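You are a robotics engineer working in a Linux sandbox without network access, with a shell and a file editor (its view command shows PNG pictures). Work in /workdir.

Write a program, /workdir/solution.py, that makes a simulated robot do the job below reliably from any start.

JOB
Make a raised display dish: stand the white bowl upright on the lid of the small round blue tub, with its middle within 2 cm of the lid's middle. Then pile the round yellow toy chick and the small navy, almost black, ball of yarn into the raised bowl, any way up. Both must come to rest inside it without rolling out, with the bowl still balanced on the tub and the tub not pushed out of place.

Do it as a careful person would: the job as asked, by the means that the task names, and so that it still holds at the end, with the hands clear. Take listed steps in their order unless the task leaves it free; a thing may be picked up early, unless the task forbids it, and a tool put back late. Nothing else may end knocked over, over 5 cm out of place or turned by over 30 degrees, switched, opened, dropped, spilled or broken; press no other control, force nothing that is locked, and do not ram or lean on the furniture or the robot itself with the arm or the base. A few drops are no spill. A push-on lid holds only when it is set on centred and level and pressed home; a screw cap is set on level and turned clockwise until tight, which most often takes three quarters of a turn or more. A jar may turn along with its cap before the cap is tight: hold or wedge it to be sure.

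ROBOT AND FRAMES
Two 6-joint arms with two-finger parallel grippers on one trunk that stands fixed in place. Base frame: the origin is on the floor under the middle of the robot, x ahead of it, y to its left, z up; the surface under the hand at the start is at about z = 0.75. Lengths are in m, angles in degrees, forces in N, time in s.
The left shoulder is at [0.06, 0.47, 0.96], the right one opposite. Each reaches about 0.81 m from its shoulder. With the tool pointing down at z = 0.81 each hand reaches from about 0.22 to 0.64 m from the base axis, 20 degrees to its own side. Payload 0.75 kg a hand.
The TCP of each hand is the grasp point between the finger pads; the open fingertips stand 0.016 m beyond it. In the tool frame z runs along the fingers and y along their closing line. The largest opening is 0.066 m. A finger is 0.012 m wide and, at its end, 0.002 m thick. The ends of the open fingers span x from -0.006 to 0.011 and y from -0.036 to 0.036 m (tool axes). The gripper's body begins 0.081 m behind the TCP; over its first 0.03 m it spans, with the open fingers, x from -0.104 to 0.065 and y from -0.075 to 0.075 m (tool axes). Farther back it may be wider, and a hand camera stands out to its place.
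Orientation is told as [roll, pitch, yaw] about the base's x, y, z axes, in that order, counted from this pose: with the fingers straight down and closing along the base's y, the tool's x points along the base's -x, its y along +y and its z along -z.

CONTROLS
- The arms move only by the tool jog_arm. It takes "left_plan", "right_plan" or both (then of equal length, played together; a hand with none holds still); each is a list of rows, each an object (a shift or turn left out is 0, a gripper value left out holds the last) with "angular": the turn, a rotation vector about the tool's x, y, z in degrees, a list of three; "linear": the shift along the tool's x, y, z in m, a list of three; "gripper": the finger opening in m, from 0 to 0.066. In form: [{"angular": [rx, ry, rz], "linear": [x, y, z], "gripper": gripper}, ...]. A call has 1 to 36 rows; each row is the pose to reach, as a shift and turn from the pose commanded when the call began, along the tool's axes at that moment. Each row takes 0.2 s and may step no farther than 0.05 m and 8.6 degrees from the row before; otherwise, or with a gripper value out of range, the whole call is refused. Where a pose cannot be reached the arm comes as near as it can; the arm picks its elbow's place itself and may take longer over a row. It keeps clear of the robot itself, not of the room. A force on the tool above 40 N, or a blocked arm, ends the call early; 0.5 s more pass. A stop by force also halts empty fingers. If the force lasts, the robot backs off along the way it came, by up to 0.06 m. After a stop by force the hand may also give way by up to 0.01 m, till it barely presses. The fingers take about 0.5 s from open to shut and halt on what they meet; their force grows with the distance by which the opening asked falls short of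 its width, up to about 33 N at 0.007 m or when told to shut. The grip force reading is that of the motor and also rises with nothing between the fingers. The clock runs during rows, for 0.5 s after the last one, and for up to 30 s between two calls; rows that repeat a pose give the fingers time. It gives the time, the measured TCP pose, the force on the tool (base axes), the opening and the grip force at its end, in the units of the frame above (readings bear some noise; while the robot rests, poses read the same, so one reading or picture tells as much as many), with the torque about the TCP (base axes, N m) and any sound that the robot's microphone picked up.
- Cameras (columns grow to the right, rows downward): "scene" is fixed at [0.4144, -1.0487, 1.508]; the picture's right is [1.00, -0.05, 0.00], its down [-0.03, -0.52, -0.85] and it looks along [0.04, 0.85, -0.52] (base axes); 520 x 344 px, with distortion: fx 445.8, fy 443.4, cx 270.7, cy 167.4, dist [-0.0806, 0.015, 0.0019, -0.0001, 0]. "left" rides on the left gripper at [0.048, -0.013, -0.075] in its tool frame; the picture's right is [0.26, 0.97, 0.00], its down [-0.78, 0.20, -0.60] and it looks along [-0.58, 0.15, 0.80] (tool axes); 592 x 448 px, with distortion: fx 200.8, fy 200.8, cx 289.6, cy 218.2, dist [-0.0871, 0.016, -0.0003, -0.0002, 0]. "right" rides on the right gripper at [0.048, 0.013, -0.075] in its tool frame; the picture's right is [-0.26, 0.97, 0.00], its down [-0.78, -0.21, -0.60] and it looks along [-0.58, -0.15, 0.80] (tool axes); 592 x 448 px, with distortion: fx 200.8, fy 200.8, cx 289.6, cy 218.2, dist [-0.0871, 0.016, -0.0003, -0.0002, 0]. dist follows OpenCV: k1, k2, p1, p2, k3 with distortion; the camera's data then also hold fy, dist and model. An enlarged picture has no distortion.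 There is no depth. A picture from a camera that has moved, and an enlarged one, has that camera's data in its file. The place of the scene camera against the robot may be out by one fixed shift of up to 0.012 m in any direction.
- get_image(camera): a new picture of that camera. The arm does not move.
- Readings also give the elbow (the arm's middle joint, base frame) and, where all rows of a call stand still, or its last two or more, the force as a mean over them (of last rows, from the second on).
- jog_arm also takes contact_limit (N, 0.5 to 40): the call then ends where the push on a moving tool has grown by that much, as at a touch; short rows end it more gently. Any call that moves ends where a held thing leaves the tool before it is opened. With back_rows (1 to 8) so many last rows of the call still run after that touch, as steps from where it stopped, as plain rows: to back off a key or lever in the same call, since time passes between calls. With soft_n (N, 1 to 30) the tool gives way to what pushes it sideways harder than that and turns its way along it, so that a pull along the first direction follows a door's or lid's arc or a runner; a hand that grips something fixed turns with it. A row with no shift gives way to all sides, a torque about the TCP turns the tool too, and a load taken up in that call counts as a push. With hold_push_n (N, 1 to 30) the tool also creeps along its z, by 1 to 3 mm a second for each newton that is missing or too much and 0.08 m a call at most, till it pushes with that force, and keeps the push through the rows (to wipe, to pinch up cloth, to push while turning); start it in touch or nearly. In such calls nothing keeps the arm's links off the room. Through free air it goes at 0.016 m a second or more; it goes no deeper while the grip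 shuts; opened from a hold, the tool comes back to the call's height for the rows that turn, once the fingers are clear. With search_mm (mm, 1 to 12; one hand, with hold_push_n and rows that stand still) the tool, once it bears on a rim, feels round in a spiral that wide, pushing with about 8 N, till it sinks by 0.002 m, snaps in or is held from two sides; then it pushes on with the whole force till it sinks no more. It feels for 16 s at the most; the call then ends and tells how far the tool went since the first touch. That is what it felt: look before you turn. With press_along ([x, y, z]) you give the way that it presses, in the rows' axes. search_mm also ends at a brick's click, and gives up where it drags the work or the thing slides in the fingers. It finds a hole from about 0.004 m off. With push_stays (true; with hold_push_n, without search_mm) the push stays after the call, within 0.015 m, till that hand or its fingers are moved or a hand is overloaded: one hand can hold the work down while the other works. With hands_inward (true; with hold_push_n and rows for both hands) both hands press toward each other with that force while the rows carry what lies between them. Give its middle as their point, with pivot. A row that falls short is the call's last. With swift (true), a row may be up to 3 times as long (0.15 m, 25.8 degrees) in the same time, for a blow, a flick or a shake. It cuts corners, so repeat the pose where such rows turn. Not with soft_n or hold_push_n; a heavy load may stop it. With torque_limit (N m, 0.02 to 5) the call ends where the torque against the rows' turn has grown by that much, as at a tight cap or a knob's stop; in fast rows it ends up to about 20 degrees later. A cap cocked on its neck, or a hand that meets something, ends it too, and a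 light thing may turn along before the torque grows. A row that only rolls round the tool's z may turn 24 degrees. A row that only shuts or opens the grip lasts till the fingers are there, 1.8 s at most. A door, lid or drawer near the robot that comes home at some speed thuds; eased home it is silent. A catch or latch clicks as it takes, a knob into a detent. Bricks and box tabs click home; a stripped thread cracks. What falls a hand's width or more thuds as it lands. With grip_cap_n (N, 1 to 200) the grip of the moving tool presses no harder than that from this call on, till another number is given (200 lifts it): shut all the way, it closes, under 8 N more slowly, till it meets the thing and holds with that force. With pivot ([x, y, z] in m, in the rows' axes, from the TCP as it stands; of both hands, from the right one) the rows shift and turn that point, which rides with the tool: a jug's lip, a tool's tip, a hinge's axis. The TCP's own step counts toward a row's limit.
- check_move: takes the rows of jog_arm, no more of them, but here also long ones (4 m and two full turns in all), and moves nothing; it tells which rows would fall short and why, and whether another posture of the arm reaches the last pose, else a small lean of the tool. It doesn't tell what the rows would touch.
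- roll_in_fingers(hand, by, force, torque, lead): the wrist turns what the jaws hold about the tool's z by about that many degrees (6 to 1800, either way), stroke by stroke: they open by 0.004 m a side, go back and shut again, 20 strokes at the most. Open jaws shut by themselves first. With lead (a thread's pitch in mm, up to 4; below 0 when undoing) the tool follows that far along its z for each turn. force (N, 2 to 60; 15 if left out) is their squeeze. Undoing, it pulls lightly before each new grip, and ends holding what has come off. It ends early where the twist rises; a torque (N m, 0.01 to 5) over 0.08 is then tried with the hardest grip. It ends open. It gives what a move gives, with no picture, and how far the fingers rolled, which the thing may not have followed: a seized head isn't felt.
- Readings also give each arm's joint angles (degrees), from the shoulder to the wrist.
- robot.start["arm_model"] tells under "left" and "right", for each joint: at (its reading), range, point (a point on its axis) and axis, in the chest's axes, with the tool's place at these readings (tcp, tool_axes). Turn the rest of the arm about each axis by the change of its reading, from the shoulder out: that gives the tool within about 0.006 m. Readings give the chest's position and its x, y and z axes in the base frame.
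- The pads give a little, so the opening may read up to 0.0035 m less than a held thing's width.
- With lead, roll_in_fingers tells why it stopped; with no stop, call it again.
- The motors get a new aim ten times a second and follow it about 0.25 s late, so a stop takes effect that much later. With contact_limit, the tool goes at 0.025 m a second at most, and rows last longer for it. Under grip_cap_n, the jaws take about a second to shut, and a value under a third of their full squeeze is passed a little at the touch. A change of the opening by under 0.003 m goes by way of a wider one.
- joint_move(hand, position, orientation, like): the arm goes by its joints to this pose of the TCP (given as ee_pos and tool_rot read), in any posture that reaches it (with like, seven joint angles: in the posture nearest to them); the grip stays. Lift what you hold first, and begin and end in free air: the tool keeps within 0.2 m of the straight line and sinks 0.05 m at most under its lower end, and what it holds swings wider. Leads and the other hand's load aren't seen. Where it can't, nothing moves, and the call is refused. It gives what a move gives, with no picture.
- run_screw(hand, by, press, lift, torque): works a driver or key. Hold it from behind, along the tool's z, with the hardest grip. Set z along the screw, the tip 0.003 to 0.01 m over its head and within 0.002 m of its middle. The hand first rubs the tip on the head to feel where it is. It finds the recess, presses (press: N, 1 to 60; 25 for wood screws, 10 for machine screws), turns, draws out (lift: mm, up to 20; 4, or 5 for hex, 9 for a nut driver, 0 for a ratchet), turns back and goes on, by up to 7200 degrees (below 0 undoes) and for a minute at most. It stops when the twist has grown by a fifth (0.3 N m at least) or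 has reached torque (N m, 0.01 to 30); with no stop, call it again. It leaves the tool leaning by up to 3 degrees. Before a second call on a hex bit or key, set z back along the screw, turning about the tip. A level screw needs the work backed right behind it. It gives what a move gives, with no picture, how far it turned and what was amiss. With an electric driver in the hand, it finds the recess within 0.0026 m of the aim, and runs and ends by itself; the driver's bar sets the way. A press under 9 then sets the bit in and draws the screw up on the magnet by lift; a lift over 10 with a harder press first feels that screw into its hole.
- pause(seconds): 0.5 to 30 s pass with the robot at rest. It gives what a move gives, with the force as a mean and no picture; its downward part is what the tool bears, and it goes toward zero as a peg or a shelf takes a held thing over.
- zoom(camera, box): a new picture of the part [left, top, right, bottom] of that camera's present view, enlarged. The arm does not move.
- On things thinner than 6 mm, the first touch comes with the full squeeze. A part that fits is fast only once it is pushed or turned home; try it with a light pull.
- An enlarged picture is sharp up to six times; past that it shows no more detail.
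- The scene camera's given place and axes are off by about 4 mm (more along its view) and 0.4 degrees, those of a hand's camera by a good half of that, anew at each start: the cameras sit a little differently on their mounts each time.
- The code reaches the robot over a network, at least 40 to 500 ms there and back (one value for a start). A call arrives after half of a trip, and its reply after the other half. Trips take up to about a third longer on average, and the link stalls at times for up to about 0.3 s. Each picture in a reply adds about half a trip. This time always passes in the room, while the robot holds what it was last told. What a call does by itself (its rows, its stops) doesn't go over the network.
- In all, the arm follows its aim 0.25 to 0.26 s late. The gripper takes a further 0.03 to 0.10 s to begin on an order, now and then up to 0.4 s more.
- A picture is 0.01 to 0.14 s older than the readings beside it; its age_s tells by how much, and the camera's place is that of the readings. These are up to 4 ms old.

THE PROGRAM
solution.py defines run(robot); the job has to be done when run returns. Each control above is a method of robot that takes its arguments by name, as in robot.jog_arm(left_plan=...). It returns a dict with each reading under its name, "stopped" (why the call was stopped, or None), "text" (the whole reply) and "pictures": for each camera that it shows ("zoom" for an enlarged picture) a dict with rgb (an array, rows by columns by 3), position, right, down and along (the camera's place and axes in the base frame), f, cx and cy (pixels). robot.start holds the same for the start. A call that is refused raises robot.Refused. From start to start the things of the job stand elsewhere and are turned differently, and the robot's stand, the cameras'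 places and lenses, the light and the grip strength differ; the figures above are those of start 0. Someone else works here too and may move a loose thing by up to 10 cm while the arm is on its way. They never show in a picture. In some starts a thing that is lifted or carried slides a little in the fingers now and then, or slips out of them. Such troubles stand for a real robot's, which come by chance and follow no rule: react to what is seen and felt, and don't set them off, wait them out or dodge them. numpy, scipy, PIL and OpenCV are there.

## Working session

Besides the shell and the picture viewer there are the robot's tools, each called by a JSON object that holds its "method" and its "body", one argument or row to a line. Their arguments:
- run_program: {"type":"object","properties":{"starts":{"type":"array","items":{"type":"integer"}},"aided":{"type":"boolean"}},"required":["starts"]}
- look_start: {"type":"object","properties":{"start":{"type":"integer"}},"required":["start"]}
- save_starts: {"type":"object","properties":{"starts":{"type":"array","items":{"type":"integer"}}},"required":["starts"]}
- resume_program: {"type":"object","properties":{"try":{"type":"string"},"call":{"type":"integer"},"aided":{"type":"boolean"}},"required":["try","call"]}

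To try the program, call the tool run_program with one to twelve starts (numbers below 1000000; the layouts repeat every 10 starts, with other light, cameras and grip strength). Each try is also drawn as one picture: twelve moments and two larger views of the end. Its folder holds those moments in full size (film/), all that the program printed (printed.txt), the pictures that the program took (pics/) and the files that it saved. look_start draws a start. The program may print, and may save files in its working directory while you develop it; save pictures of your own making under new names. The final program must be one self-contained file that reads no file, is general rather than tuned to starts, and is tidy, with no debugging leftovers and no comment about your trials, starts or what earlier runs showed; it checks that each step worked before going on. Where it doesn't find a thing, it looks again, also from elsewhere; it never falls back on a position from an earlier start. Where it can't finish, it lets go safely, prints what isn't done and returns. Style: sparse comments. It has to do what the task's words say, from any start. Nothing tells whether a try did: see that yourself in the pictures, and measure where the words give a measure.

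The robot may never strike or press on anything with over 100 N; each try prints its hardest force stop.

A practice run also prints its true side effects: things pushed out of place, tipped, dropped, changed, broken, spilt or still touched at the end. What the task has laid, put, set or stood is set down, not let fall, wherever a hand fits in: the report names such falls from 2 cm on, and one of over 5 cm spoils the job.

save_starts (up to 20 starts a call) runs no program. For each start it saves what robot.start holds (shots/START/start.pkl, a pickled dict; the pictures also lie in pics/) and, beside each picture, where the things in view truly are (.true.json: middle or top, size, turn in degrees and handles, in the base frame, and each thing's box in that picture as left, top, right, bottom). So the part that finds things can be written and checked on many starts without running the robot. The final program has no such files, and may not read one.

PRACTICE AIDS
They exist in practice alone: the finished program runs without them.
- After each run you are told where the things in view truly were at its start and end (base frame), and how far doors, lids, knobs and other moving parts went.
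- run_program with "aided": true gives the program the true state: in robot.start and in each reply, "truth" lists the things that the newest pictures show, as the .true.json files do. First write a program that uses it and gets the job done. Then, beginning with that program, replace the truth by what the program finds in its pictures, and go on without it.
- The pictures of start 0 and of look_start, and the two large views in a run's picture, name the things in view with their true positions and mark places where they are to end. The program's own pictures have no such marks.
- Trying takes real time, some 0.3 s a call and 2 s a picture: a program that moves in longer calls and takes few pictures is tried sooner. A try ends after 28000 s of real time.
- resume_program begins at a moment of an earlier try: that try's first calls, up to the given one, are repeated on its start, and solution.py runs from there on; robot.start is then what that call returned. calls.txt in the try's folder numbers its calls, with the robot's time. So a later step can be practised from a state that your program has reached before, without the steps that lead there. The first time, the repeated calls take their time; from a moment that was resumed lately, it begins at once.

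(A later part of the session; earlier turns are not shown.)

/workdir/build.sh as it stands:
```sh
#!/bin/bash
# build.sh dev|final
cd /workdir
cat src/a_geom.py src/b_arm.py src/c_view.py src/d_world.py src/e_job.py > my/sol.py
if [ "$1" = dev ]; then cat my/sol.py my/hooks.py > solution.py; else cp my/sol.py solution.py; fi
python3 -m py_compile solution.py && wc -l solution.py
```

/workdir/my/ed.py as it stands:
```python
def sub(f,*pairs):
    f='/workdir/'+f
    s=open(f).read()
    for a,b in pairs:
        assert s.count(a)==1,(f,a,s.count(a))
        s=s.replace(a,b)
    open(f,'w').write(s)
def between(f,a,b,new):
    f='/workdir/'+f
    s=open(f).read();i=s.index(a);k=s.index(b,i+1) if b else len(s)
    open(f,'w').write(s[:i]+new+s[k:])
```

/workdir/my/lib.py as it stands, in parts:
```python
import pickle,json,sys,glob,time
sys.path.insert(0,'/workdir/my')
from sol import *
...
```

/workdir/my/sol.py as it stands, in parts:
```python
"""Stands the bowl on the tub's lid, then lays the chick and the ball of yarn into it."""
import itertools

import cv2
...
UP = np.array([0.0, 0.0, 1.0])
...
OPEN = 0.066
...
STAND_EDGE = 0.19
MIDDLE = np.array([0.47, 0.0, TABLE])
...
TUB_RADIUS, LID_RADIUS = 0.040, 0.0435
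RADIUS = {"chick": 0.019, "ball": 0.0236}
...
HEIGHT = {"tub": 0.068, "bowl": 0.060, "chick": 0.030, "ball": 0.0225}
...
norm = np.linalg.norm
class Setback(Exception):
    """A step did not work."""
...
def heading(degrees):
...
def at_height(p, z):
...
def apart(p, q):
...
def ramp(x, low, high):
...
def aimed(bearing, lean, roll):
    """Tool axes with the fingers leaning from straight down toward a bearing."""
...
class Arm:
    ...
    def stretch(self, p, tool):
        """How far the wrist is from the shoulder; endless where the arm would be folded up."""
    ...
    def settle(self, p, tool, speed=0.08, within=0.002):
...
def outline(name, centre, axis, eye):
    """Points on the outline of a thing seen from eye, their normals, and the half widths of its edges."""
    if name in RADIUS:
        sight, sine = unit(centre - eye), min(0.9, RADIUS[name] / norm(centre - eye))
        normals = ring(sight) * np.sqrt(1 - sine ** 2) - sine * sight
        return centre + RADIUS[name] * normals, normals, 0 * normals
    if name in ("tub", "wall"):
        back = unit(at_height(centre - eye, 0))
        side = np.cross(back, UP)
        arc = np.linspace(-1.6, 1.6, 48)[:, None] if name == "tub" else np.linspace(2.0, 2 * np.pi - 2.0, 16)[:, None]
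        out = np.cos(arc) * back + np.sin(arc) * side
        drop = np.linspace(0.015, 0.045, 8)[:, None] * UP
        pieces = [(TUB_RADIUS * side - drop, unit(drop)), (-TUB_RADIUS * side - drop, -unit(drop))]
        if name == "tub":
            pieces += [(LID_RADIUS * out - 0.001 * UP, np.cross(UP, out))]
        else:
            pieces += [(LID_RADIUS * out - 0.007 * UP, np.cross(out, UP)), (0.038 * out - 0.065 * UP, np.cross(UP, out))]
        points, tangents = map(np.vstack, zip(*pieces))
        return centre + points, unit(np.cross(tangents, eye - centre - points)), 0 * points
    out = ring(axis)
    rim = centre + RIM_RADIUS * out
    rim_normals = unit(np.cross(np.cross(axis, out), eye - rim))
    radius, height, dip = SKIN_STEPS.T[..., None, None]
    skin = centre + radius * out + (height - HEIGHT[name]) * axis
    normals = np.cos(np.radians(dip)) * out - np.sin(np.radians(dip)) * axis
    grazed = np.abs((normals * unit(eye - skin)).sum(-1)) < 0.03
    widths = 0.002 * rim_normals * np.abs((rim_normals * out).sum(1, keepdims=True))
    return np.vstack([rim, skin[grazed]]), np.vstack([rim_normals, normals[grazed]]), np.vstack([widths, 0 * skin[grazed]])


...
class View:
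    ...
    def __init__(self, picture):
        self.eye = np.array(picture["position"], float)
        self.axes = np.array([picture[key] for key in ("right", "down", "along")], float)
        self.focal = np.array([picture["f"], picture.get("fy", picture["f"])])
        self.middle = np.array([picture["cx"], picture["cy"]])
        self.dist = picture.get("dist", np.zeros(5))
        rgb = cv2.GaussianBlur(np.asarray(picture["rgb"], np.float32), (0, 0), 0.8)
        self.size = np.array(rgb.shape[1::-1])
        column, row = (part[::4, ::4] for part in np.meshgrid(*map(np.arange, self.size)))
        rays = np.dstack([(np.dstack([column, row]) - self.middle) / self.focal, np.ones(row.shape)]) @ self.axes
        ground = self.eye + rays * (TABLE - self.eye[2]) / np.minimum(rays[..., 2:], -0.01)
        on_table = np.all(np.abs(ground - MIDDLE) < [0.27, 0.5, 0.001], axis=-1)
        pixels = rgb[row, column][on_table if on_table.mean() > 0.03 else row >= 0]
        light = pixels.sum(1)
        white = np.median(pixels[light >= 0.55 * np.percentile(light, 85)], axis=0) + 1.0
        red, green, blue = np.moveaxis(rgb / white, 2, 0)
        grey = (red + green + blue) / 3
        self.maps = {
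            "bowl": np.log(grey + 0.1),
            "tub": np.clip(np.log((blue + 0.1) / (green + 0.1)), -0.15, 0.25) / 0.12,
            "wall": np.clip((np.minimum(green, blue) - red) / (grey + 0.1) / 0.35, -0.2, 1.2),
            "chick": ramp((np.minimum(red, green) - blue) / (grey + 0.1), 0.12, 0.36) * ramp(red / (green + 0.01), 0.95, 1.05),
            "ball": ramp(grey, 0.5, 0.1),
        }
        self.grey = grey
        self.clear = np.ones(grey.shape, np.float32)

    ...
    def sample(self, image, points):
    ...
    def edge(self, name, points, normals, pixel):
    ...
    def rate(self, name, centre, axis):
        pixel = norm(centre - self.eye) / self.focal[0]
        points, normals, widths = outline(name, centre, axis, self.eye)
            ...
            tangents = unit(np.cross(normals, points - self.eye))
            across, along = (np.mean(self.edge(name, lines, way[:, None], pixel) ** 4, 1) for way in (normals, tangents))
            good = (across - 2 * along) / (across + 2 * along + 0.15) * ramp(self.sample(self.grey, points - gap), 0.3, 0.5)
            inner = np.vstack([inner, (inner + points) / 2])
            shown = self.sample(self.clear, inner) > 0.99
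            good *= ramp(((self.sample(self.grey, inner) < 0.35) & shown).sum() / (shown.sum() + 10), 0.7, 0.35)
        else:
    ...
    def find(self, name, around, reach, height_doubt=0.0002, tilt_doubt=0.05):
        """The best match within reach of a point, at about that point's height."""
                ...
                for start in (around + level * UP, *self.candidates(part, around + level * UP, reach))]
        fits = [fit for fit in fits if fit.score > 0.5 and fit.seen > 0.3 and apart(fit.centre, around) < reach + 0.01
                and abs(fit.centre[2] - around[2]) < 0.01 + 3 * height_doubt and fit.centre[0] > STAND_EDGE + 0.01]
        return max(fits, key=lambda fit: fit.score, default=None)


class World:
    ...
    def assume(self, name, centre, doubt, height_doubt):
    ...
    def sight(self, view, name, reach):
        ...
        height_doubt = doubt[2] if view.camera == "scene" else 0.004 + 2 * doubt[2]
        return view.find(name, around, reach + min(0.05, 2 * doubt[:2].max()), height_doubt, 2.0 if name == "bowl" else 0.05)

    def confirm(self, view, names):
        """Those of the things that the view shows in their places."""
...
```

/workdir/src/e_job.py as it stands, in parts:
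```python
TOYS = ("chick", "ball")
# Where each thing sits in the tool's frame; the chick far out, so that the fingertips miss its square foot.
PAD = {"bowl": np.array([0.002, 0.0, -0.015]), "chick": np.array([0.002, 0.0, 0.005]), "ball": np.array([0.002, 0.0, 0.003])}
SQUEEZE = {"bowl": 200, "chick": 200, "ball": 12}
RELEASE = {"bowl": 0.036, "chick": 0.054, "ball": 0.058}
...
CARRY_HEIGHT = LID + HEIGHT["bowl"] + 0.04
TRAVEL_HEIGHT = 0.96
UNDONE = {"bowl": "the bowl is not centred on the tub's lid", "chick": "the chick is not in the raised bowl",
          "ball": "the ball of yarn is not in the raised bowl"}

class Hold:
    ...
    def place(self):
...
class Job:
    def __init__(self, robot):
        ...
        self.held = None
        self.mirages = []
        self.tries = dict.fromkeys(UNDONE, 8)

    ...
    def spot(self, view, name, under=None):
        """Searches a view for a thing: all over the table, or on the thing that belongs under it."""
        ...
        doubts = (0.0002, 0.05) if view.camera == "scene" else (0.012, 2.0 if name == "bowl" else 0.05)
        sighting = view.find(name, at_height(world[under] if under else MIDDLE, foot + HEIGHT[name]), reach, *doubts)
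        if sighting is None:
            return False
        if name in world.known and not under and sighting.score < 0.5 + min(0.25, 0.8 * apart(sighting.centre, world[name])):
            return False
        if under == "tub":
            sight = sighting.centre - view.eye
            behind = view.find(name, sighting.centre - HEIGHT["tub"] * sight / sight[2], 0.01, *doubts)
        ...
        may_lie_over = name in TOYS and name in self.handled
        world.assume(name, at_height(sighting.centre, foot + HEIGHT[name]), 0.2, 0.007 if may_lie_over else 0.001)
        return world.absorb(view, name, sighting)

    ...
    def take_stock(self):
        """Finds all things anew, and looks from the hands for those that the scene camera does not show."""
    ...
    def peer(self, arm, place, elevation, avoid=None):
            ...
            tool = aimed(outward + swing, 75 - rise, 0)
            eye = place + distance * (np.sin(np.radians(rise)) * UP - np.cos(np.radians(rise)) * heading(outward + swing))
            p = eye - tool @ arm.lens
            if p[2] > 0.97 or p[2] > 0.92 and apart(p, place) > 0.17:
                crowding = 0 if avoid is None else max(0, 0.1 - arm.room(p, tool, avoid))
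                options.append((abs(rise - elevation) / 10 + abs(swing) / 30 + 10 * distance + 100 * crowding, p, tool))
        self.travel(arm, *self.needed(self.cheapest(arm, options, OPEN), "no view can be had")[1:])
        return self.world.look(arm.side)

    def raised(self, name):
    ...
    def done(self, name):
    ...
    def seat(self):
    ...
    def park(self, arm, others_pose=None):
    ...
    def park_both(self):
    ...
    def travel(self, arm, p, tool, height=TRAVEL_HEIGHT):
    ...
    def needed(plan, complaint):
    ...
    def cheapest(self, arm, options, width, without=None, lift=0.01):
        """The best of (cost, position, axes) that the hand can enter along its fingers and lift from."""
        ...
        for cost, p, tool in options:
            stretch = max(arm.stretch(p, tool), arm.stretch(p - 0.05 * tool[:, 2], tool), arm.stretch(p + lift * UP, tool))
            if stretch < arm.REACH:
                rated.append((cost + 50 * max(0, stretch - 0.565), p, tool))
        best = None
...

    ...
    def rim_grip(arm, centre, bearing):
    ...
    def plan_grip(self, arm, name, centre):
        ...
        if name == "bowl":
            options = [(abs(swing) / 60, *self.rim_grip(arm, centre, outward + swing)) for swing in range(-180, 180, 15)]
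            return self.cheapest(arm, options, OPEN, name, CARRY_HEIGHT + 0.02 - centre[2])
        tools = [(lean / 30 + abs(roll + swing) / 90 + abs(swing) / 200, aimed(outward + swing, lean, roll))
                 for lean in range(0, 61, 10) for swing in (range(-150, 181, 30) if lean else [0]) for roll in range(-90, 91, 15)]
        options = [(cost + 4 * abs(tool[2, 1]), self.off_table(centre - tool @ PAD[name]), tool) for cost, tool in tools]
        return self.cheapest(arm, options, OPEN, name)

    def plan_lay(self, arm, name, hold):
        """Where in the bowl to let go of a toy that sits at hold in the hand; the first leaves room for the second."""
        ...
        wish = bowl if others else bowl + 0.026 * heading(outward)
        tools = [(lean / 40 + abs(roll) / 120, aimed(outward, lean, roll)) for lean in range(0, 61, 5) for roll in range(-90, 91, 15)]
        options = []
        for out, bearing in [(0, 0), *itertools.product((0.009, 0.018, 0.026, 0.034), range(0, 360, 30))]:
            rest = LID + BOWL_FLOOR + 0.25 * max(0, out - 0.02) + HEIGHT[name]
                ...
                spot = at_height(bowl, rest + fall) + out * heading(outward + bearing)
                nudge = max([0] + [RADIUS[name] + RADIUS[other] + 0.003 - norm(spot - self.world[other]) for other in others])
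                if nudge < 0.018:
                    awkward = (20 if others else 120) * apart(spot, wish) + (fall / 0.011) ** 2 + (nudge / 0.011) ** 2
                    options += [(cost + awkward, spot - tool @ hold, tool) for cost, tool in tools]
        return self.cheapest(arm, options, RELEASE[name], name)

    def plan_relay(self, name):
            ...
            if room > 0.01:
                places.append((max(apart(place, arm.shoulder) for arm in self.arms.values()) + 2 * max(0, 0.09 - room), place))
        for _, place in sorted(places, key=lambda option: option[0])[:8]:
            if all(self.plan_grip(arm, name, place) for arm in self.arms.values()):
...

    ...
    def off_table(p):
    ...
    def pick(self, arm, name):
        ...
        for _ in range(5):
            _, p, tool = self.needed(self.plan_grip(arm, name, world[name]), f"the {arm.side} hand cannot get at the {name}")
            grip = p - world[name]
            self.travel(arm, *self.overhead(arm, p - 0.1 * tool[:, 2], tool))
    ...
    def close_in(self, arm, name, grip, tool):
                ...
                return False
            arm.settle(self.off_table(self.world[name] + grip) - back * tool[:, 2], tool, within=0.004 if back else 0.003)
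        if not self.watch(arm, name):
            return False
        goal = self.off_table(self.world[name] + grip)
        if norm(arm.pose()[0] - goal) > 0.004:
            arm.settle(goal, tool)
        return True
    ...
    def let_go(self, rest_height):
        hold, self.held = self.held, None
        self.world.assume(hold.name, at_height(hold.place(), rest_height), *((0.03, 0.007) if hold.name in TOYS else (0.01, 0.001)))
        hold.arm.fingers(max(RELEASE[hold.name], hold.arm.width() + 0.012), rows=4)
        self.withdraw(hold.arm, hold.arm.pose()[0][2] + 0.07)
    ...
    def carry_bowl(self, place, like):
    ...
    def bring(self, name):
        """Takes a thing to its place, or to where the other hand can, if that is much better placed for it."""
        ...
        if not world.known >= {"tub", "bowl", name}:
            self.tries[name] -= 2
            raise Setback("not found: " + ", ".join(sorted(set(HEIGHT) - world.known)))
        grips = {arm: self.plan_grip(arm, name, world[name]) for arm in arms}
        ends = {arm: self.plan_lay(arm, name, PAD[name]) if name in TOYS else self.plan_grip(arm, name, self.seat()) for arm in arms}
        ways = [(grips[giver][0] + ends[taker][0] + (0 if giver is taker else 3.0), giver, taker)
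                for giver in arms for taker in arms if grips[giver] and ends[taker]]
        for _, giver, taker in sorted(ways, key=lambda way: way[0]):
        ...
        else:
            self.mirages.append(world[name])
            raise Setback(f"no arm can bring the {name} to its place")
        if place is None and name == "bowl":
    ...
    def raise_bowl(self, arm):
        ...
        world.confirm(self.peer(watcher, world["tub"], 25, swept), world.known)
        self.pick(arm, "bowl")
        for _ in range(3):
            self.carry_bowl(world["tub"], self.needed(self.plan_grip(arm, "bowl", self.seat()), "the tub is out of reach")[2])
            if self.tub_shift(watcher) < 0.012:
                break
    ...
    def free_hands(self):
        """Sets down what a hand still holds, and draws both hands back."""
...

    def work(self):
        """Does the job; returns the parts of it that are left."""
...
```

```bash
cd /workdir; cp -r src my/src_bak_ctx; cat > my/e1.py <<'EOF'
import sys; sys.path.insert(0,'/workdir/my')
from ed import *
sub('src/c_view.py',
('''            pieces += [(LID_RADIUS * out - 0.007 * UP, np.cross(out, UP)), (0.038 * out - 0.065 * UP, np.cross(UP, out))]
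''','''            pieces += [(LID_RADIUS * out - 0.007 * UP, np.cross(out, UP)),
                       (0.038 * out - 0.065 * UP, np.cross(UP, out))]
'''),
('''    return np.vstack([rim, skin[grazed]]), np.vstack([rim_normals, normals[grazed]]), np.vstack([widths, 0 * skin[grazed]])
''','''    skin, normals = skin[grazed], normals[grazed]
    return np.vstack([rim, skin]), np.vstack([rim_normals, normals]), np.vstack([widths, 0 * skin])
'''),
('''        grey = (red + green + blue) / 3
''','''        grey = (red + green + blue) / 3
        yellow = (np.minimum(red, green) - blue) / (grey + 0.1)
'''),
('''ramp((np.minimum(red, green) - blue) / (grey + 0.1), 0.12, 0.36)''','''ramp(yellow, 0.12, 0.36)'''),
('''        fits = [fit for fit in fits if fit.score > 0.5 and fit.seen > 0.3 and apart(fit.centre, around) < reach + 0.01
                and abs(fit.centre[2] - around[2]) < 0.01 + 3 * height_doubt and fit.centre[0] > STAND_EDGE + 0.01]
''','''        fits = [fit for fit in fits
                if fit.score > 0.5 and fit.seen > 0.3 and apart(fit.centre, around) < reach + 0.01
                and abs(fit.centre[2] - around[2]) < 0.01 + 3 * height_doubt and fit.centre[0] > STAND_EDGE + 0.01]
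'''),
('''            across, along = (np.mean(self.edge(name, lines, way[:, None], pixel) ** 4, 1) for way in (normals, tangents))
            good = (across - 2 * along) / (across + 2 * along + 0.15) * ramp(self.sample(self.grey, points - gap), 0.3, 0.5)
''','''            across, along = (np.mean(self.edge(name, lines, way[:, None], pixel) ** 4, 1)
                             for way in (normals, tangents))
            good = (across - 2 * along) / (across + 2 * along + 0.15)
            good *= ramp(self.sample(self.grey, points - gap), 0.3, 0.5)
'''))
sub('src/d_world.py',
('''        return view.find(name, around, reach + min(0.05, 2 * doubt[:2].max()), height_doubt, 2.0 if name == "bowl" else 0.05)
''','''        reach += min(0.05, 2 * doubt[:2].max())
        return view.find(name, around, reach, height_doubt, 2.0 if name == "bowl" else 0.05)
'''))
sub('src/e_job.py',
('''PAD = {"bowl": np.array([0.002, 0.0, -0.015]), "chick": np.array([0.002, 0.0, 0.005]), "ball": np.array([0.002, 0.0, 0.003])}
''','''PAD = {name: np.array([0.002, 0.0, z]) for name, z in (("bowl", -0.015), ("chick", 0.005), ("ball", 0.003))}
'''),
('''        sighting = view.find(name, at_height(world[under] if under else MIDDLE, foot + HEIGHT[name]), reach, *doubts)
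        if sighting is None:
            return False
        if name in world.known and not under and sighting.score < 0.5 + min(0.25, 0.8 * apart(sighting.centre, world[name])):
            return False
''','''        sighting = view.find(name, at_height(world[under] if under else MIDDLE, foot + HEIGHT[name]), reach, *doubts)
        if sighting is None:
            return False
        leap = apart(sighting.centre, world[name]) if name in world.known and not under else 0
        if sighting.score < 0.5 + min(0.25, 0.8 * leap):
            return False
'''),
('''        world.assume(name, at_height(sighting.centre, foot + HEIGHT[name]), 0.2, 0.007 if may_lie_over else 0.001)
''','''        world.assume(name, at_height(sighting.centre, foot + HEIGHT[name]), 0.2, 0.007 if may_lie_over else 0.001)
'''),
('''            eye = place + distance * (np.sin(np.radians(rise)) * UP - np.cos(np.radians(rise)) * heading(outward + swing))
            p = eye - tool @ arm.lens
''','''            p = place - distance * aimed(outward + swing, 90 - rise, 0)[:, 2] - tool @ arm.lens
'''),
('''                options.append((abs(rise - elevation) / 10 + abs(swing) / 30 + 10 * distance + 100 * crowding, p, tool))
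        self.travel(arm, *self.needed(self.cheapest(arm, options, OPEN), "no view can be had")[1:])
''','''                cost = abs(rise - elevation) / 10 + abs(swing) / 30 + 10 * distance + 100 * crowding
                options.append((cost, p, tool))
        plan = self.cheapest(arm, options, OPEN)
        if plan:
            self.travel(arm, *plan[1:])
        else:
            self.park(arm)
'''),
('''            stretch = max(arm.stretch(p, tool), arm.stretch(p - 0.05 * tool[:, 2], tool), arm.stretch(p + lift * UP, tool))
''','''            stretch = max(arm.stretch(point, tool) for point in (p, p - 0.05 * tool[:, 2], p + lift * UP))
'''),
('''            options = [(abs(swing) / 60, *self.rim_grip(arm, centre, outward + swing)) for swing in range(-180, 180, 15)]
''','''            options = [(abs(swing) / 60, *self.rim_grip(arm, centre, outward + swing))
                       for swing in range(-180, 180, 15)]
'''),
('''                 for lean in range(0, 61, 10) for swing in (range(-150, 181, 30) if lean else [0]) for roll in range(-90, 91, 15)]
        options = [(cost + 4 * abs(tool[2, 1]), self.off_table(centre - tool @ PAD[name]), tool) for cost, tool in tools]
''','''                 for lean in range(0, 61, 10) for swing in (range(-150, 181, 30) if lean else [0]) for roll in ROLLS]
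        options = [(cost + 4 * abs(tool[2, 1]), self.off_table(centre - tool @ PAD[name]), tool)
                   for cost, tool in tools]
'''),
('''        tools = [(lean / 40 + abs(roll) / 120, aimed(outward, lean, roll)) for lean in range(0, 61, 5) for roll in range(-90, 91, 15)]
''','''        tools = [(lean / 40 + abs(roll) / 120, aimed(outward, lean, roll))
                 for lean in range(0, 61, 5) for roll in ROLLS]
'''),
('''TRAVEL_HEIGHT = 0.96
''','''TRAVEL_HEIGHT = 0.96
ROLLS = range(-90, 91, 15)
'''),
('''                nudge = max([0] + [RADIUS[name] + RADIUS[other] + 0.003 - norm(spot - self.world[other]) for other in others])
                if nudge < 0.018:
                    awkward = (20 if others else 120) * apart(spot, wish) + (fall / 0.011) ** 2 + (nudge / 0.011) ** 2
''','''                nudge = max([0] + [sum(RADIUS.values()) + 0.003 - norm(spot - self.world[other]) for other in others])
                if nudge < 0.018:
                    awkward = (20 if others else 120) * apart(spot, wish) + (fall / 0.011) ** 2 + (nudge / 0.011) ** 2
'''),
('''                places.append((max(apart(place, arm.shoulder) for arm in self.arms.values()) + 2 * max(0, 0.09 - room), place))
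''','''                stretch = max(apart(place, arm.shoulder) for arm in self.arms.values())
                places.append((stretch + 2 * max(0, 0.09 - room), place))
'''),
('''            _, p, tool = self.needed(self.plan_grip(arm, name, world[name]), f"the {arm.side} hand cannot get at the {name}")
''','''            _, p, tool = self.needed(self.plan_grip(arm, name, world[name]), f"the hand cannot get at the {name}")
'''),
('''            arm.settle(self.off_table(self.world[name] + grip) - back * tool[:, 2], tool, within=0.004 if back else 0.003)
''','''            goal = self.off_table(self.world[name] + grip)
            arm.settle(goal - back * tool[:, 2], tool, within=0.004 if back else 0.003)
'''),
('''        self.world.assume(hold.name, at_height(hold.place(), rest_height), *((0.03, 0.007) if hold.name in TOYS else (0.01, 0.001)))
''','''        doubts = (0.03, 0.007) if hold.name in TOYS else (0.01, 0.001)
        self.world.assume(hold.name, at_height(hold.place(), rest_height), *doubts)
'''),
('''        ends = {arm: self.plan_lay(arm, name, PAD[name]) if name in TOYS else self.plan_grip(arm, name, self.seat()) for arm in arms}
''','''        ends = {arm: self.plan_lay(arm, name, PAD[name]) if name in TOYS else self.plan_grip(arm, name, self.seat())
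                for arm in arms}
'''),
('''            self.mirages.append(world[name])
            raise Setback(f"no arm''','''            self.tries[name] -= 2
            self.mirages.append(world[name])
            raise Setback(f"no arm'''),
('''            self.carry_bowl(world["tub"], self.needed(self.plan_grip(arm, "bowl", self.seat()), "the tub is out of reach")[2])
''','''            _, _, tool = self.needed(self.plan_grip(arm, "bowl", self.seat()), "the tub is out of reach")
            self.carry_bowl(world["tub"], tool)
'''))
between('src/e_job.py','    def work(self):',None,'''    def give_up(self):
        """Leaves the hands empty and clear, as far as they can still be moved."""
        with contextlib.suppress(Setback):
            self.free_hands()
        with contextlib.suppress(Setback):
            if self.held:
                self.let_go(self.held.origin[2])
                self.park_both()

    def work(self):
        """Does the job; returns what is amiss at the end."""
        world, pictures = self.world, self.link.state["pictures"]
        view = world.view("scene", pictures["scene"])
        unsure = not all([self.spot(view, name) for name in HEIGHT])
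        for side in self.arms:
            world.confirm(world.view(side, pictures[side]), world.known)
        for _ in range(36):
            try:
                if unsure:
                    self.free_hands()
                    self.take_stock()
                due = [name for name in UNDONE if not self.done(name) and self.tries[name] > 0
                       and (name == "bowl" or self.raised("bowl"))]
                if unsure and not due:
                    break
                unsure = not due
                if due:
                    self.bring(due[0])
            except Setback as setback:
                print(f"Setback: {setback}")
                unsure = True
        else:
            self.give_up()
        amiss = [UNDONE[name] for name in UNDONE if not self.done(name)]
        if self.tub_place is not None and apart(self.tub_place, world["tub"]) > 0.03:
            amiss.append("the tub has not stayed where it was when the bowl was taken up")
        return amiss


def run(robot):
    amiss = Job(robot).work()
    print("Not done: " + "; ".join(amiss) if amiss else "Done.")
''')
sub('src/e_job.py',('''        self.mirages = []
''','''        self.tub_place = None
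        self.mirages = []
'''),
('''        self.pick(arm, "bowl")
        for _ in range(3):''','''        self.pick(arm, "bowl")
        if self.tub_place is None:
            self.tub_place = world["tub"]
        for _ in range(3):'''))
sub('src/a_geom.py',('import itertools\n','import contextlib\nimport itertools\n'))
EOF
python3 my/e1.py; awk 'length>120 {print FILENAME": "FNR": "length}' src/*.py; ./build.sh dev; python3 - <<'EOF'
import sys; sys.path.insert(0,'/workdir/my')
from sol import *
for rise,b in ((25,30),(80,-100)):
    print(-aimed(b,90-rise,0)[:,2], np.sin(np.radians(rise)) * UP - np.cos(np.radians(rise)) * heading(b))
EOF
sed -n 80,200p my/hooks.py; python3 -m pyflakes my/sol.py
```

```text
1300 solution.py
[-0.78488557 -0.45315389  0.42261826] [-0.78488557 -0.45315389  0.42261826]
[0.03015369 0.17101007 0.98480775] [0.03015369 0.17101007 0.98480775]
    _si(self,*a);say('  SETBACK',*a);D.sb+=1
    if D.sb>12:raise SystemError('too many setbacks')
Setback.__init__=si
_ji=Job.__init__
def ji(self,robot):
    _ji(self,robot);D.job=self
Job.__init__=ji
_run=run
def run(robot):
    D.out=open('trace.txt','w')
    for x in robot.start.get('truth') or []:D.truth[x['name']]=x
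    D.log.append(dict(name='start',res=robot.start,truth=dict(D.truth),state={k:v for k,v in robot.start.items() if k!='pictures'}))
    try:_run(robot)
    finally:
        w=D.job.world
        say('END',{n:mm(w[n]) for n in w.known},dg(w['left'][:6]),dg(w['right'][:6]),mm(w['scene'][:3]),'cpu %.0f'%time.process_time())
        import os;os.makedirs('dbg',exist_ok=True)
        for n,c,im in D.views:cv2.imwrite(f'dbg_{n:03d}_{c}.jpg',im[...,::-1])
        pickle.dump(D.log,open('log.pkl','wb'))
python3.13: No module named pyflakes
```

```bash
cd /workdir; cat > my/e1.py <<'EOF'
import sys; sys.path.insert(0,'/workdir/my')
from ed import *
sub('src/e_job.py',('''        if self.tub_place is None:
            self.tub_place = world["tub"]
        for _ in range(3):
''','''        pushed = 0 if self.tub_place is None else world["tub"] - self.tub_place
        for _ in range(3):
            # While the bowl is aloft, only someone else can have moved the tub.
            self.tub_place = world["tub"] - pushed
'''),
('''"the tub has not stayed where it was when the bowl was taken up"''','''"the tub has not stayed in its place"'''))
EOF
python3 my/e1.py; ./build.sh dev
```

```text
1301 solution.py
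```

{"method": "run_program", "body": {
  "starts": [100,101,102,103,104,105,106,107,108,109]
}}

```text
start 100: the program ran to its end; ended at 150 s after 74 calls; force stops 0; side effects: none; picture: runs/017_start100/film.png
truly, at the start (base frame, m): white bowl middle [0.53, -0.232, 0.781], turned 18.0 degrees; blue tub lid middle [0.557, 0.015, 0.814], turned -146.0 degrees; yellow toy chick middle [0.579, 0.126, 0.774], turned -124.0 degrees; navy yarn ball middle [0.441, 0.164, 0.772], turned -75.0 degrees; blue tub middle [0.557, 0.015, 0.78], turned -146.0 degrees; slate grey hand towel middle [0.666, -0.573, 0.816], its own corners [[0.82, -0.529, 0.837], [0.468, -0.546, 0.735], [0.509, -0.687, 0.819], [0.839, -0.715, 0.753]], 26% lying open; purple toy tulip middle [0.69, -0.108, 0.767], turned -86.0 degrees; dark brown hand towel middle [0.788, -0.501, 0.763], its own corners [[0.871, -0.634, 0.753], [0.586, -0.534, 0.754], [0.636, -0.583, 0.754], [0.85, -0.659, 0.759]], 27% lying open
truly, at the end (base frame, m): white bowl middle [0.559, 0.013, 0.849], turned 59.0 degrees; blue tub lid middle [0.558, 0.015, 0.814], turned -146.0 degrees; yellow toy chick middle [0.58, -0.009, 0.854], turned -56.0 degrees; navy yarn ball middle [0.549, 0.023, 0.85], turned -131.0 degrees
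truly, parts that move: trolley castor turns from 0 (shut) to 360 (open) degrees: 0 at the start, 0 to 0 on the way, 0 at the end; trolley wheel turns from 0 (shut) to 360 (open) degrees: 0 at the start, 0 to 0 on the way, 0 at the end
Done.

start 101: the program ran to its end; ended at 126 s after 68 calls; force stops 0; side effects: none; picture: runs/017_start101/film.png
truly, at the start (base frame, m): white bowl middle [0.445, -0.206, 0.781], turned -8.0 degrees; blue tub lid middle [0.356, 0.105, 0.814], turned 53.0 degrees; yellow toy chick middle [0.43, 0.227, 0.774], turned -94.0 degrees; navy yarn ball middle [0.298, 0.273, 0.772], turned 99.0 degrees; blue tub middle [0.356, 0.105, 0.78], turned 53.0 degrees; trolley castor middle [0.557, 0.383, 0.778], turned to 0.0 degrees (shut 0.0, open 360.0); trolley wheel middle [0.552, 0.383, 0.765], turned to 0.0 degrees (shut 0.0, open 360.0); purple toy tulip middle [0.64, 0.06, 0.767], turned -86.0 degrees
truly, at the end (base frame, m): white bowl middle [0.357, 0.104, 0.849], turned 66.0 degrees; blue tub lid middle [0.356, 0.106, 0.814], turned 52.0 degrees; yellow toy chick middle [0.364, 0.092, 0.85], turned -25.0 degrees; navy yarn ball middle [0.337, 0.127, 0.849], turned 53.0 degrees; blue tub middle [0.356, 0.106, 0.78], turned 52.0 degrees
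truly, parts that move: trolley castor turns from 0 (shut) to 360 (open) degrees: 0 at the start, 0 to 0 on the way, 0 at the end; trolley wheel turns from 0 (shut) to 360 (open) degrees: 0 at the start, 0 to 0 on the way, 0 at the end; trolley wheel turns from 0 (shut) to 360 (open) degrees: 0 at the start, 0 to 0 on the way, 0 at the end; trolley wheel turns from 0 (shut) to 360 (open) degrees: 0 at the start, 0 to 0 on the way, 0 at the end; trolley castor turns from 0 (shut) to 360 (open) degrees: 0 at the start, 0 to 0 on the way, 0 at the end; trolley castor turns from 0 (shut) to 360 (open) degrees: 0 at the start, 0 to 0 on the way, 0 at the end
Done.

start 102: the program ran to its end; ended at 143 s after 69 calls; force stops 0; side effects: none; picture: runs/017_start102/film.png
truly, at the start (base frame, m): white bowl middle [0.55, -0.274, 0.781], turned -178.0 degrees; blue tub lid middle [0.583, 0.005, 0.814], turned -21.0 degrees; yellow toy chick middle [0.64, 0.189, 0.774], turned 16.0 degrees; navy yarn ball middle [0.456, 0.065, 0.772], turned -127.0 degrees; blue tub middle [0.583, 0.005, 0.78], turned -21.0 degrees
truly, at the end (base frame, m): white bowl middle [0.586, 0.002, 0.849], turned -126.0 degrees; blue tub lid middle [0.583, 0.006, 0.814], turned -22.0 degrees; yellow toy chick middle [0.591, 0.0, 0.85], turned 13.0 degrees; navy yarn ball middle [0.556, 0.024, 0.854], turned -156.0 degrees
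truly, parts that move: trolley castor turns from 0 (shut) to 360 (open) degrees: 0 at the start, 0 to 0 on the way, 0 at the end; trolley wheel turns from 0 (shut) to 360 (open) degrees: 0 at the start, 0 to 0 on the way, 0 at the end; trolley castor turns from 0 (shut) to 360 (open) degrees: 0 at the start, 0 to 0 on the way, 0 at the end; trolley wheel turns from 0 (shut) to 360 (open) degrees: 0 at the start, 0 to 0 on the way, 0 at the end; trolley castor turns from 0 (shut) to 360 (open) degrees: 0 at the start, 0 to 0 on the way, 0 at the end; trolley wheel turns from 0 (shut) to 360 (open) degrees: 0 at the start, 0 to 0 on the way, 0 at the end; trolley wheel turns from 0 (shut) to 360 (open) degrees: 0 at the start, 0 to 0 on the way, 0 at the end; trolley castor turns from 0 (shut) to 360 (open) degrees: 0 at the start, 0 to 0 on the way, 0 at the end
Done.

start 103: the program ran to its end; ended at 183 s after 82 calls; force stops 0; side effects: none; picture: runs/017_start103/film.png
truly, at the start (base frame, m): white bowl middle [0.353, -0.207, 0.781], turned 81.0 degrees; blue tub lid middle [0.36, 0.005, 0.814], turned -12.0 degrees; yellow toy chick middle [0.507, 0.243, 0.774], turned -162.0 degrees; navy yarn ball middle [0.395, 0.156, 0.772], turned -32.0 degrees; blue tub middle [0.36, 0.005, 0.78], turned -12.0 degrees
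truly, at the end (base frame, m): white bowl middle [0.358, 0.005, 0.849], turned 175.0 degrees; blue tub lid middle [0.361, 0.005, 0.814], turned -12.0 degrees; yellow toy chick middle [0.368, -0.012, 0.85], turned 114.0 degrees; navy yarn ball middle [0.344, 0.03, 0.847], turned -14.0 degrees; blue tub middle [0.361, 0.005, 0.78], turned -12.0 degrees
truly, parts that move: trolley castor turns from 0 (shut) to 360 (open) degrees: 0 at the start, 0 to 0 on the way, 0 at the end; trolley wheel turns from 0 (shut) to 360 (open) degrees: 0 at the start, 0 to 0 on the way, 0 at the end; top white drawer unit drawer slides from 0 (shut) to 475 (open) mm: 0 at the start, 0 to 0 on the way, 0 at the end; trolley castor turns from 0 (shut) to 360 (open) degrees: 0 at the start, 0 to 0 on the way, 0 at the end; trolley wheel turns from 0 (shut) to 360 (open) degrees: 0 at the start, 0 to 0 on the way, 0 at the end; trolley castor turns from 0 (shut) to 360 (open) degrees: 0 at the start, 0 to 0 on the way, 0 at the end; trolley wheel turns from 0 (shut) to 360 (open) degrees: 0 at the start, 0 to 0 on the way, 0 at the end; trolley wheel turns from 0 (shut) to 360 (open) degrees: 0 at the start, 0 to 0 on the way, 0 at the end
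Setback: the chick is not where it was
Done.

start 104: the program ran to its end; ended at 143 s after 72 calls; force stops 0; side effects: none; picture: runs/017_start104/film.png
truly, at the start (base frame, m): white bowl middle [0.394, -0.25, 0.781], turned -110.0 degrees; blue tub lid middle [0.44, -0.013, 0.814], turned -88.0 degrees; yellow toy chick middle [0.413, 0.316, 0.774], turned 16.0 degrees; navy yarn ball middle [0.306, 0.229, 0.772], turned 123.0 degrees; blue tub middle [0.44, -0.013, 0.78], turned -88.0 degrees; purple toy tulip middle [0.541, 0.001, 0.767], turned -86.0 degrees
truly, at the end (base frame, m): white bowl middle [0.44, -0.015, 0.849], turned -42.0 degrees; yellow toy chick middle [0.451, -0.035, 0.854], turned -9.0 degrees; navy yarn ball middle [0.424, 0.002, 0.847], turned 115.0 degrees; blue tub middle [0.44, -0.012, 0.78], turned -88.0 degrees
truly, parts that move: trolley wheel turns from 0 (shut) to 360 (open) degrees: 0 at the start, 0 to 0 on the way, 0 at the end; trolley castor turns from 0 (shut) to 360 (open) degrees: 0 at the start, 0 to 0 on the way, 0 at the end; trolley castor turns from 0 (shut) to 360 (open) degrees: 0 at the start, 0 to 0 on the way, 0 at the end; trolley wheel turns from 0 (shut) to 360 (open) degrees: 0 at the start, 0 to 0 on the way, 0 at the end; trolley castor turns from 0 (shut) to 360 (open) degrees: 0 at the start, 0 to 0 on the way, 0 at the end; trolley wheel turns from 0 (shut) to 360 (open) degrees: 0 at the start, 0 to 0 on the way, 0 at the end
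Done.

start 105: the program ran to its end; ended at 228 s after 118 calls; force stops 0; side effects: none; picture: runs/017_start105/film.png
truly, at the start (base frame, m): white bowl middle [0.324, -0.327, 0.781], turned 0.0 degrees; blue tub lid middle [0.562, -0.035, 0.814], turned -107.0 degrees; yellow toy chick middle [0.572, 0.138, 0.774], turned 74.0 degrees; navy yarn ball middle [0.334, 0.187, 0.772], turned 145.0 degrees; blue tub middle [0.562, -0.035, 0.78], turned -107.0 degrees; purple toy tulip middle [0.69, -0.062, 0.767], turned -86.0 degrees
truly, at the end (base frame, m): white bowl middle [0.559, -0.034, 0.849], turned 103.0 degrees; blue tub lid middle [0.564, -0.034, 0.814], turned -106.0 degrees; yellow toy chick middle [0.58, -0.017, 0.854], turned 24.0 degrees; navy yarn ball middle [0.545, -0.046, 0.847], turned 119.0 degrees
truly, parts that move: top white drawer unit drawer slides from 0 (shut) to 475 (open) mm: 0 at the start, 0 to 0 on the way, 0 at the end; second white drawer unit drawer slides from 0 (shut) to 475 (open) mm: -0 at the start, -0 to -0 on the way, -0 at the end; trolley wheel turns from 0 (shut) to 360 (open) degrees: 0 at the start, 0 to 0 on the way, 0 at the end; trolley castor turns from 0 (shut) to 360 (open) degrees: 0 at the start, 0 to 0 on the way, 0 at the end
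Done.

start 106: the program ran to its end; ended at 131 s after 69 calls; force stops 0; side effects: none; picture: runs/017_start106/film.png
truly, at the start (base frame, m): white bowl middle [0.498, -0.197, 0.781], turned -144.0 degrees; blue tub lid middle [0.463, 0.009, 0.814], turned -123.0 degrees; yellow toy chick middle [0.46, 0.306, 0.774], turned 140.0 degrees; navy yarn ball middle [0.32, 0.057, 0.772], turned 42.0 degrees; blue tub middle [0.463, 0.009, 0.78], turned -123.0 degrees; purple toy tulip middle [0.629, 0.001, 0.767], turned -86.0 degrees
truly, at the end (base frame, m): white bowl middle [0.465, 0.011, 0.849], turned -91.0 degrees; yellow toy chick middle [0.486, -0.007, 0.854], turned 111.0 degrees; navy yarn ball middle [0.452, 0.026, 0.847], turned 27.0 degrees; blue tub middle [0.463, 0.01, 0.78], turned -123.0 degrees
truly, parts that move: trolley wheel turns from 0 (shut) to 360 (open) degrees: 0 at the start, 0 to 0 on the way, 0 at the end; trolley castor turns from 0 (shut) to 360 (open) degrees: 0 at the start, 0 to 0 on the way, 0 at the end; trolley castor turns from 0 (shut) to 360 (open) degrees: 0 at the start, 0 to 0 on the way, 0 at the end; trolley wheel turns from 0 (shut) to 360 (open) degrees: 0 at the start, 0 to 0 on the way, 0 at the end; trolley castor turns from 0 (shut) to 360 (open) degrees: 0 at the start, 0 to 0 on the way, 0 at the end; trolley wheel turns from 0 (shut) to 360 (open) degrees: 0 at the start, 0 to 0 on the way, 0 at the end; top white drawer unit drawer slides from 0 (shut) to 475 (open) mm: 0 at the start, 0 to 0 on the way, 0 at the end
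Done.

start 107: the program ran to its end; ended at 220 s after 96 calls; force stops 0; side effects: none; picture: runs/017_start107/film.png
truly, at the start (base frame, m): white bowl middle [0.44, -0.387, 0.781], turned 175.0 degrees; blue tub lid middle [0.503, -0.122, 0.814], turned -177.0 degrees; yellow toy chick middle [0.559, 0.116, 0.774], turned -44.0 degrees; navy yarn ball middle [0.366, -0.05, 0.772], turned 143.0 degrees; blue tub middle [0.503, -0.122, 0.78], turned -177.0 degrees
truly, at the end (base frame, m): white bowl middle [0.495, -0.125, 0.849], turned -118.0 degrees; blue tub lid middle [0.503, -0.123, 0.814], turned -177.0 degrees; yellow toy chick middle [0.511, -0.113, 0.853], turned -94.0 degrees; navy yarn ball middle [0.471, -0.143, 0.848], turned 150.0 degrees; blue tub middle [0.503, -0.123, 0.78], turned -177.0 degrees
truly, parts that move: trolley wheel turns from 0 (shut) to 360 (open) degrees: 0 at the start, 0 to 0 on the way, 0 at the end; trolley castor turns from 0 (shut) to 360 (open) degrees: 0 at the start, 0 to 0 on the way, 0 at the end; trolley wheel turns from 0 (shut) to 360 (open) degrees: 0 at the start, 0 to 0 on the way, 0 at the end; trolley wheel turns from 0 (shut) to 360 (open) degrees: 0 at the start, 0 to 0 on the way, 0 at the end; trolley castor turns from 0 (shut) to 360 (open) degrees: 0 at the start, 0 to 0 on the way, 0 at the end; trolley castor turns from 0 (shut) to 360 (open) degrees: 0 at the start, 0 to 0 on the way, 0 at the end
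Done.

start 108: the program ran to its end; ended at 142 s after 70 calls; force stops 0; side effects: none; picture: runs/017_start108/film.png
truly, at the start (base frame, m): white bowl middle [0.393, -0.26, 0.781], turned -141.0 degrees; blue tub lid middle [0.399, -0.046, 0.814], turned -93.0 degrees; yellow toy chick middle [0.361, 0.272, 0.774], turned -156.0 degrees; navy yarn ball middle [0.333, 0.119, 0.772], turned -154.0 degrees; blue tub middle [0.399, -0.046, 0.78], turned -93.0 degrees; purple toy tulip middle [0.545, -0.049, 0.767], turned -86.0 degrees
truly, at the end (base frame, m): white bowl middle [0.399, -0.047, 0.849], turned -76.0 degrees; yellow toy chick middle [0.413, -0.067, 0.853], turned -172.0 degrees; navy yarn ball middle [0.386, -0.032, 0.848], turned 163.0 degrees; blue tub middle [0.4, -0.045, 0.78], turned -93.0 degrees
truly, parts that move: trolley castor turns from 0 (shut) to 360 (open) degrees: 0 at the start, 0 to 0 on the way, 0 at the end; trolley wheel turns from 0 (shut) to 360 (open) degrees: 0 at the start, 0 to 0 on the way, 0 at the end; trolley wheel turns from 0 (shut) to 360 (open) degrees: 0 at the start, 0 to 0 on the way, 0 at the end; trolley wheel turns from 0 (shut) to 360 (open) degrees: 0 at the start, 0 to 0 on the way, 0 at the end
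Done.

start 109: the program ran to its end; ended at 186 s after 94 calls; force stops 0; side effects: none; picture: runs/017_start109/film.png
truly, at the start (base frame, m): white bowl middle [0.538, -0.232, 0.781], turned -14.0 degrees; blue tub lid middle [0.566, -0.049, 0.814], turned 151.0 degrees; yellow toy chick middle [0.443, 0.114, 0.774], turned -142.0 degrees; navy yarn ball middle [0.384, 0.055, 0.772], turned -135.0 degrees; blue tub middle [0.566, -0.049, 0.78], turned 151.0 degrees
truly, at the end (base frame, m): white bowl middle [0.57, -0.049, 0.849], turned 27.0 degrees; blue tub lid middle [0.566, -0.049, 0.814], turned 151.0 degrees; yellow toy chick middle [0.593, -0.03, 0.854], turned 136.0 degrees; navy yarn ball middle [0.56, -0.06, 0.847], turned -149.0 degrees
truly, parts that move: trolley wheel turns from 0 (shut) to 360 (open) degrees: 0 at the start, 0 to 0 on the way, 0 at the end; top white drawer unit drawer slides from 0 (shut) to 475 (open) mm: 0 at the start, 0 to 0 on the way, 0 at the end; trolley castor turns from 0 (shut) to 360 (open) degrees: 0 at the start, 0 to 0 on the way, 0 at the end; second white drawer unit drawer slides from 0 (shut) to 475 (open) mm: -0 at the start, -0 to -0 on the way, -0 at the end; right white cupboard door turns from 0 (shut) to 108 (open) degrees: 0 at the start, 0 to 0 on the way, 0 at the end
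Done.
```

```bash
cd /workdir; python3 my/s.py runs/017_*; grep -n -B22 -A22 SETBACK runs/017_start103/trace.txt | cut -c1-150
```

```text
017_start100 #15r w4 REJ bowl 0.65 [-10 11 -6] #41l w37 #61l w37
017_start101 #11r w5 #35l w36 #55l w40
017_start102 #11r w3 #37l w36 #57l w35
017_start103 #12r w4 <the chick is not where it was> REJ chick 1.00 [79 63 -0] SEARCH #49l w36 #69l w38
017_start104 #14r w4 #38l w36 #58l w42
017_start105 REJ bowl 0.84 [-3 -59 1] #18r w5 #44l w37 #64r w36 #85l w39 #105r w36
017_start106 #11r w3 #36l w36 #56l w36
017_start107 #12r w5 #38l w36 #59r w37 #81r w36
017_start108 #11r w5 #37l w37 #57l w38
017_start109 #12r w4 #38l w37 #59r w37 #81r w39
47-19 LOOK lower_bowl/measure_hold right
48-      HOLD bowl 0.37 [7 -77 15] [0.1 -18.2] tilt [0.2 0.9] at [356 7 889]
49-20 MOVE raise_bowl/lower_bowl r 47.5 [309 -52 868] err [0 -1 -0] lean 18 F [1.7 1.8 3.8] w 0.0036
50-21 GRIP r 50.1 [309 -52 867] (0.036,) w 0.0356 0.0 F [-0.5 -1.7 2.1]
51-22 MOVE let_go/withdraw r 52.5 [296 -71 938] err [-1 0 0] lean 18 F [0.9 1.1 -8.9] w 0.0356
52-23 LOOK lower_bowl/let_go right
53-      bowl ok 0.87 0.85 inn [-1 -7 4] -> [355 4 878] [-0.3 -0.4]
54-24 MOVE park/rise r 54.9 [295 -71 962] err [-0 0 2] lean 18 F [1.2 0.3 -9.6] w 0.0356
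55-25 MOVE raise_bowl/park r 59.8 [150 -200 1002] err [0 -0 2] lean 1 F [6.1 13.4 1.0] w 0.0356
56-26 LOOK bring/raise_bowl left
57-27 LOOK bring/raise_bowl scene
58-      bowl ok 0.76 0.79 inn [-3 -1 0] -> [353 3 878] [-1.3 1.3]
59-      tub ok 0.86 0.77 inn [3 -8 -3] -> [353 7 818] 
60-      bowl ok 0.81 1.00 inn [-1 1 0] -> [352 4 878] [0.1 -0.4]
61-28 MOVE travel/rise l 65.1 [308 186 961] err [-2 -0 1] lean 50 F [-0.3 -1.8 -10.1] w 0.0661
62-29 MOVE pick/travel l 69.5 [501 238 956] err [0 -2 -4] lean 1 F [-19.3 9.4 -4.2] w 0.0661
63-30 MOVE pick/travel l 71.6 [501 238 883] err [0 -1 -2] lean 0 F [-9.1 5.3 1.1] w 0.0661
64-31 LOOK close_in/watch left
65-      ball ok 0.78 0.55 inn [3 6 2] -> [388 155 772] 
66-      chick ok 0.75 1.00 inn [4 2 -3] -> [500 241 780] 
67-32 MOVE pick/close_in l 74.3 [502 238 842] err [0 -3 2] lean 0 F [3.0 -0.9 5.3] w 0.0661
68-33 LOOK close_in/watch left
69:  SETBACK the chick is not where it was
70-34 MOVE free_hands/withdraw l 77.2 [501 239 891] err [-1 2 -11] lean 1 F [-1.2 0.0 -9.3] w 0.0661
71-35 MOVE park/rise l 79.0 [501 239 959] err [1 0 -1] lean 1 F [-2.5 0.7 -9.1] w 0.0661
72-36 MOVE park_both/park l 83.1 [151 202 1004] err [1 2 4] lean 1 F [5.2 -13.1 2.4] w 0.0661
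73-37 LOOK take_stock/inspect_dish scene
74-      bowl ok 0.83 1.00 inn [-0 1 -0] -> [352 4 878] [0.0 -0.0]
75-38 LOOK take_stock scene
76-      chick REJ 1.00 1.00 inn [79 63 -0] -> [500 241 780] 
77-      chick ok 1.00 1.00 inn [0 0 0] -> [579 304 780] 
78-39 MOVE peer/travel l 89.0 [480 267 997] err [0 0 2] lean 0 F [-19.6 8.1 -6.2] w 0.0661
79-40 LOOK take_stock/peer left
80-      ball ok 1.00 1.00 inn [-0 0 -1] -> [389 155 772] 
81-41 MOVE park_both/park l 93.6 [153 201 1000] err [3 1 0] lean 1 F [5.2 -13.6 4.2] w 0.0661
82-42 MOVE pick/travel l 104.0 [529 257 958] err [-1 -3 -2] lean 39 F [-15.2 13.1 -3.0] w 0.0661
83-43 MOVE pick/travel l 106.2 [531 258 864] err [1 -2 2] lean 40 F [3.2 -3.2 5.9] w 0.0661
84-44 LOOK close_in/watch left
85-      chick ok 0.88 1.00 inn [1 -2 -3] -> [579 304 780] 
86-45 MOVE pick/close_in l 108.9 [550 278 828] err [-2 -1 1] lean 40 F [-14.8 7.7 4.7] w 0.0661
87-46 LOOK close_in/watch left
88-      chick ok 0.89 1.00 inn [1 1 -1] -> [579 304 780] 
89-47 MOVE pick/close_in l 111.8 [578 302 783] err [-0 -0 -2] lean 40 F [-15.1 7.9 6.1] w 0.0661
90-48 LOOK close_in/watch left
91-      chick ok 0.90 1.00 inn [2 1 -1] -> [580 304 780] 
```

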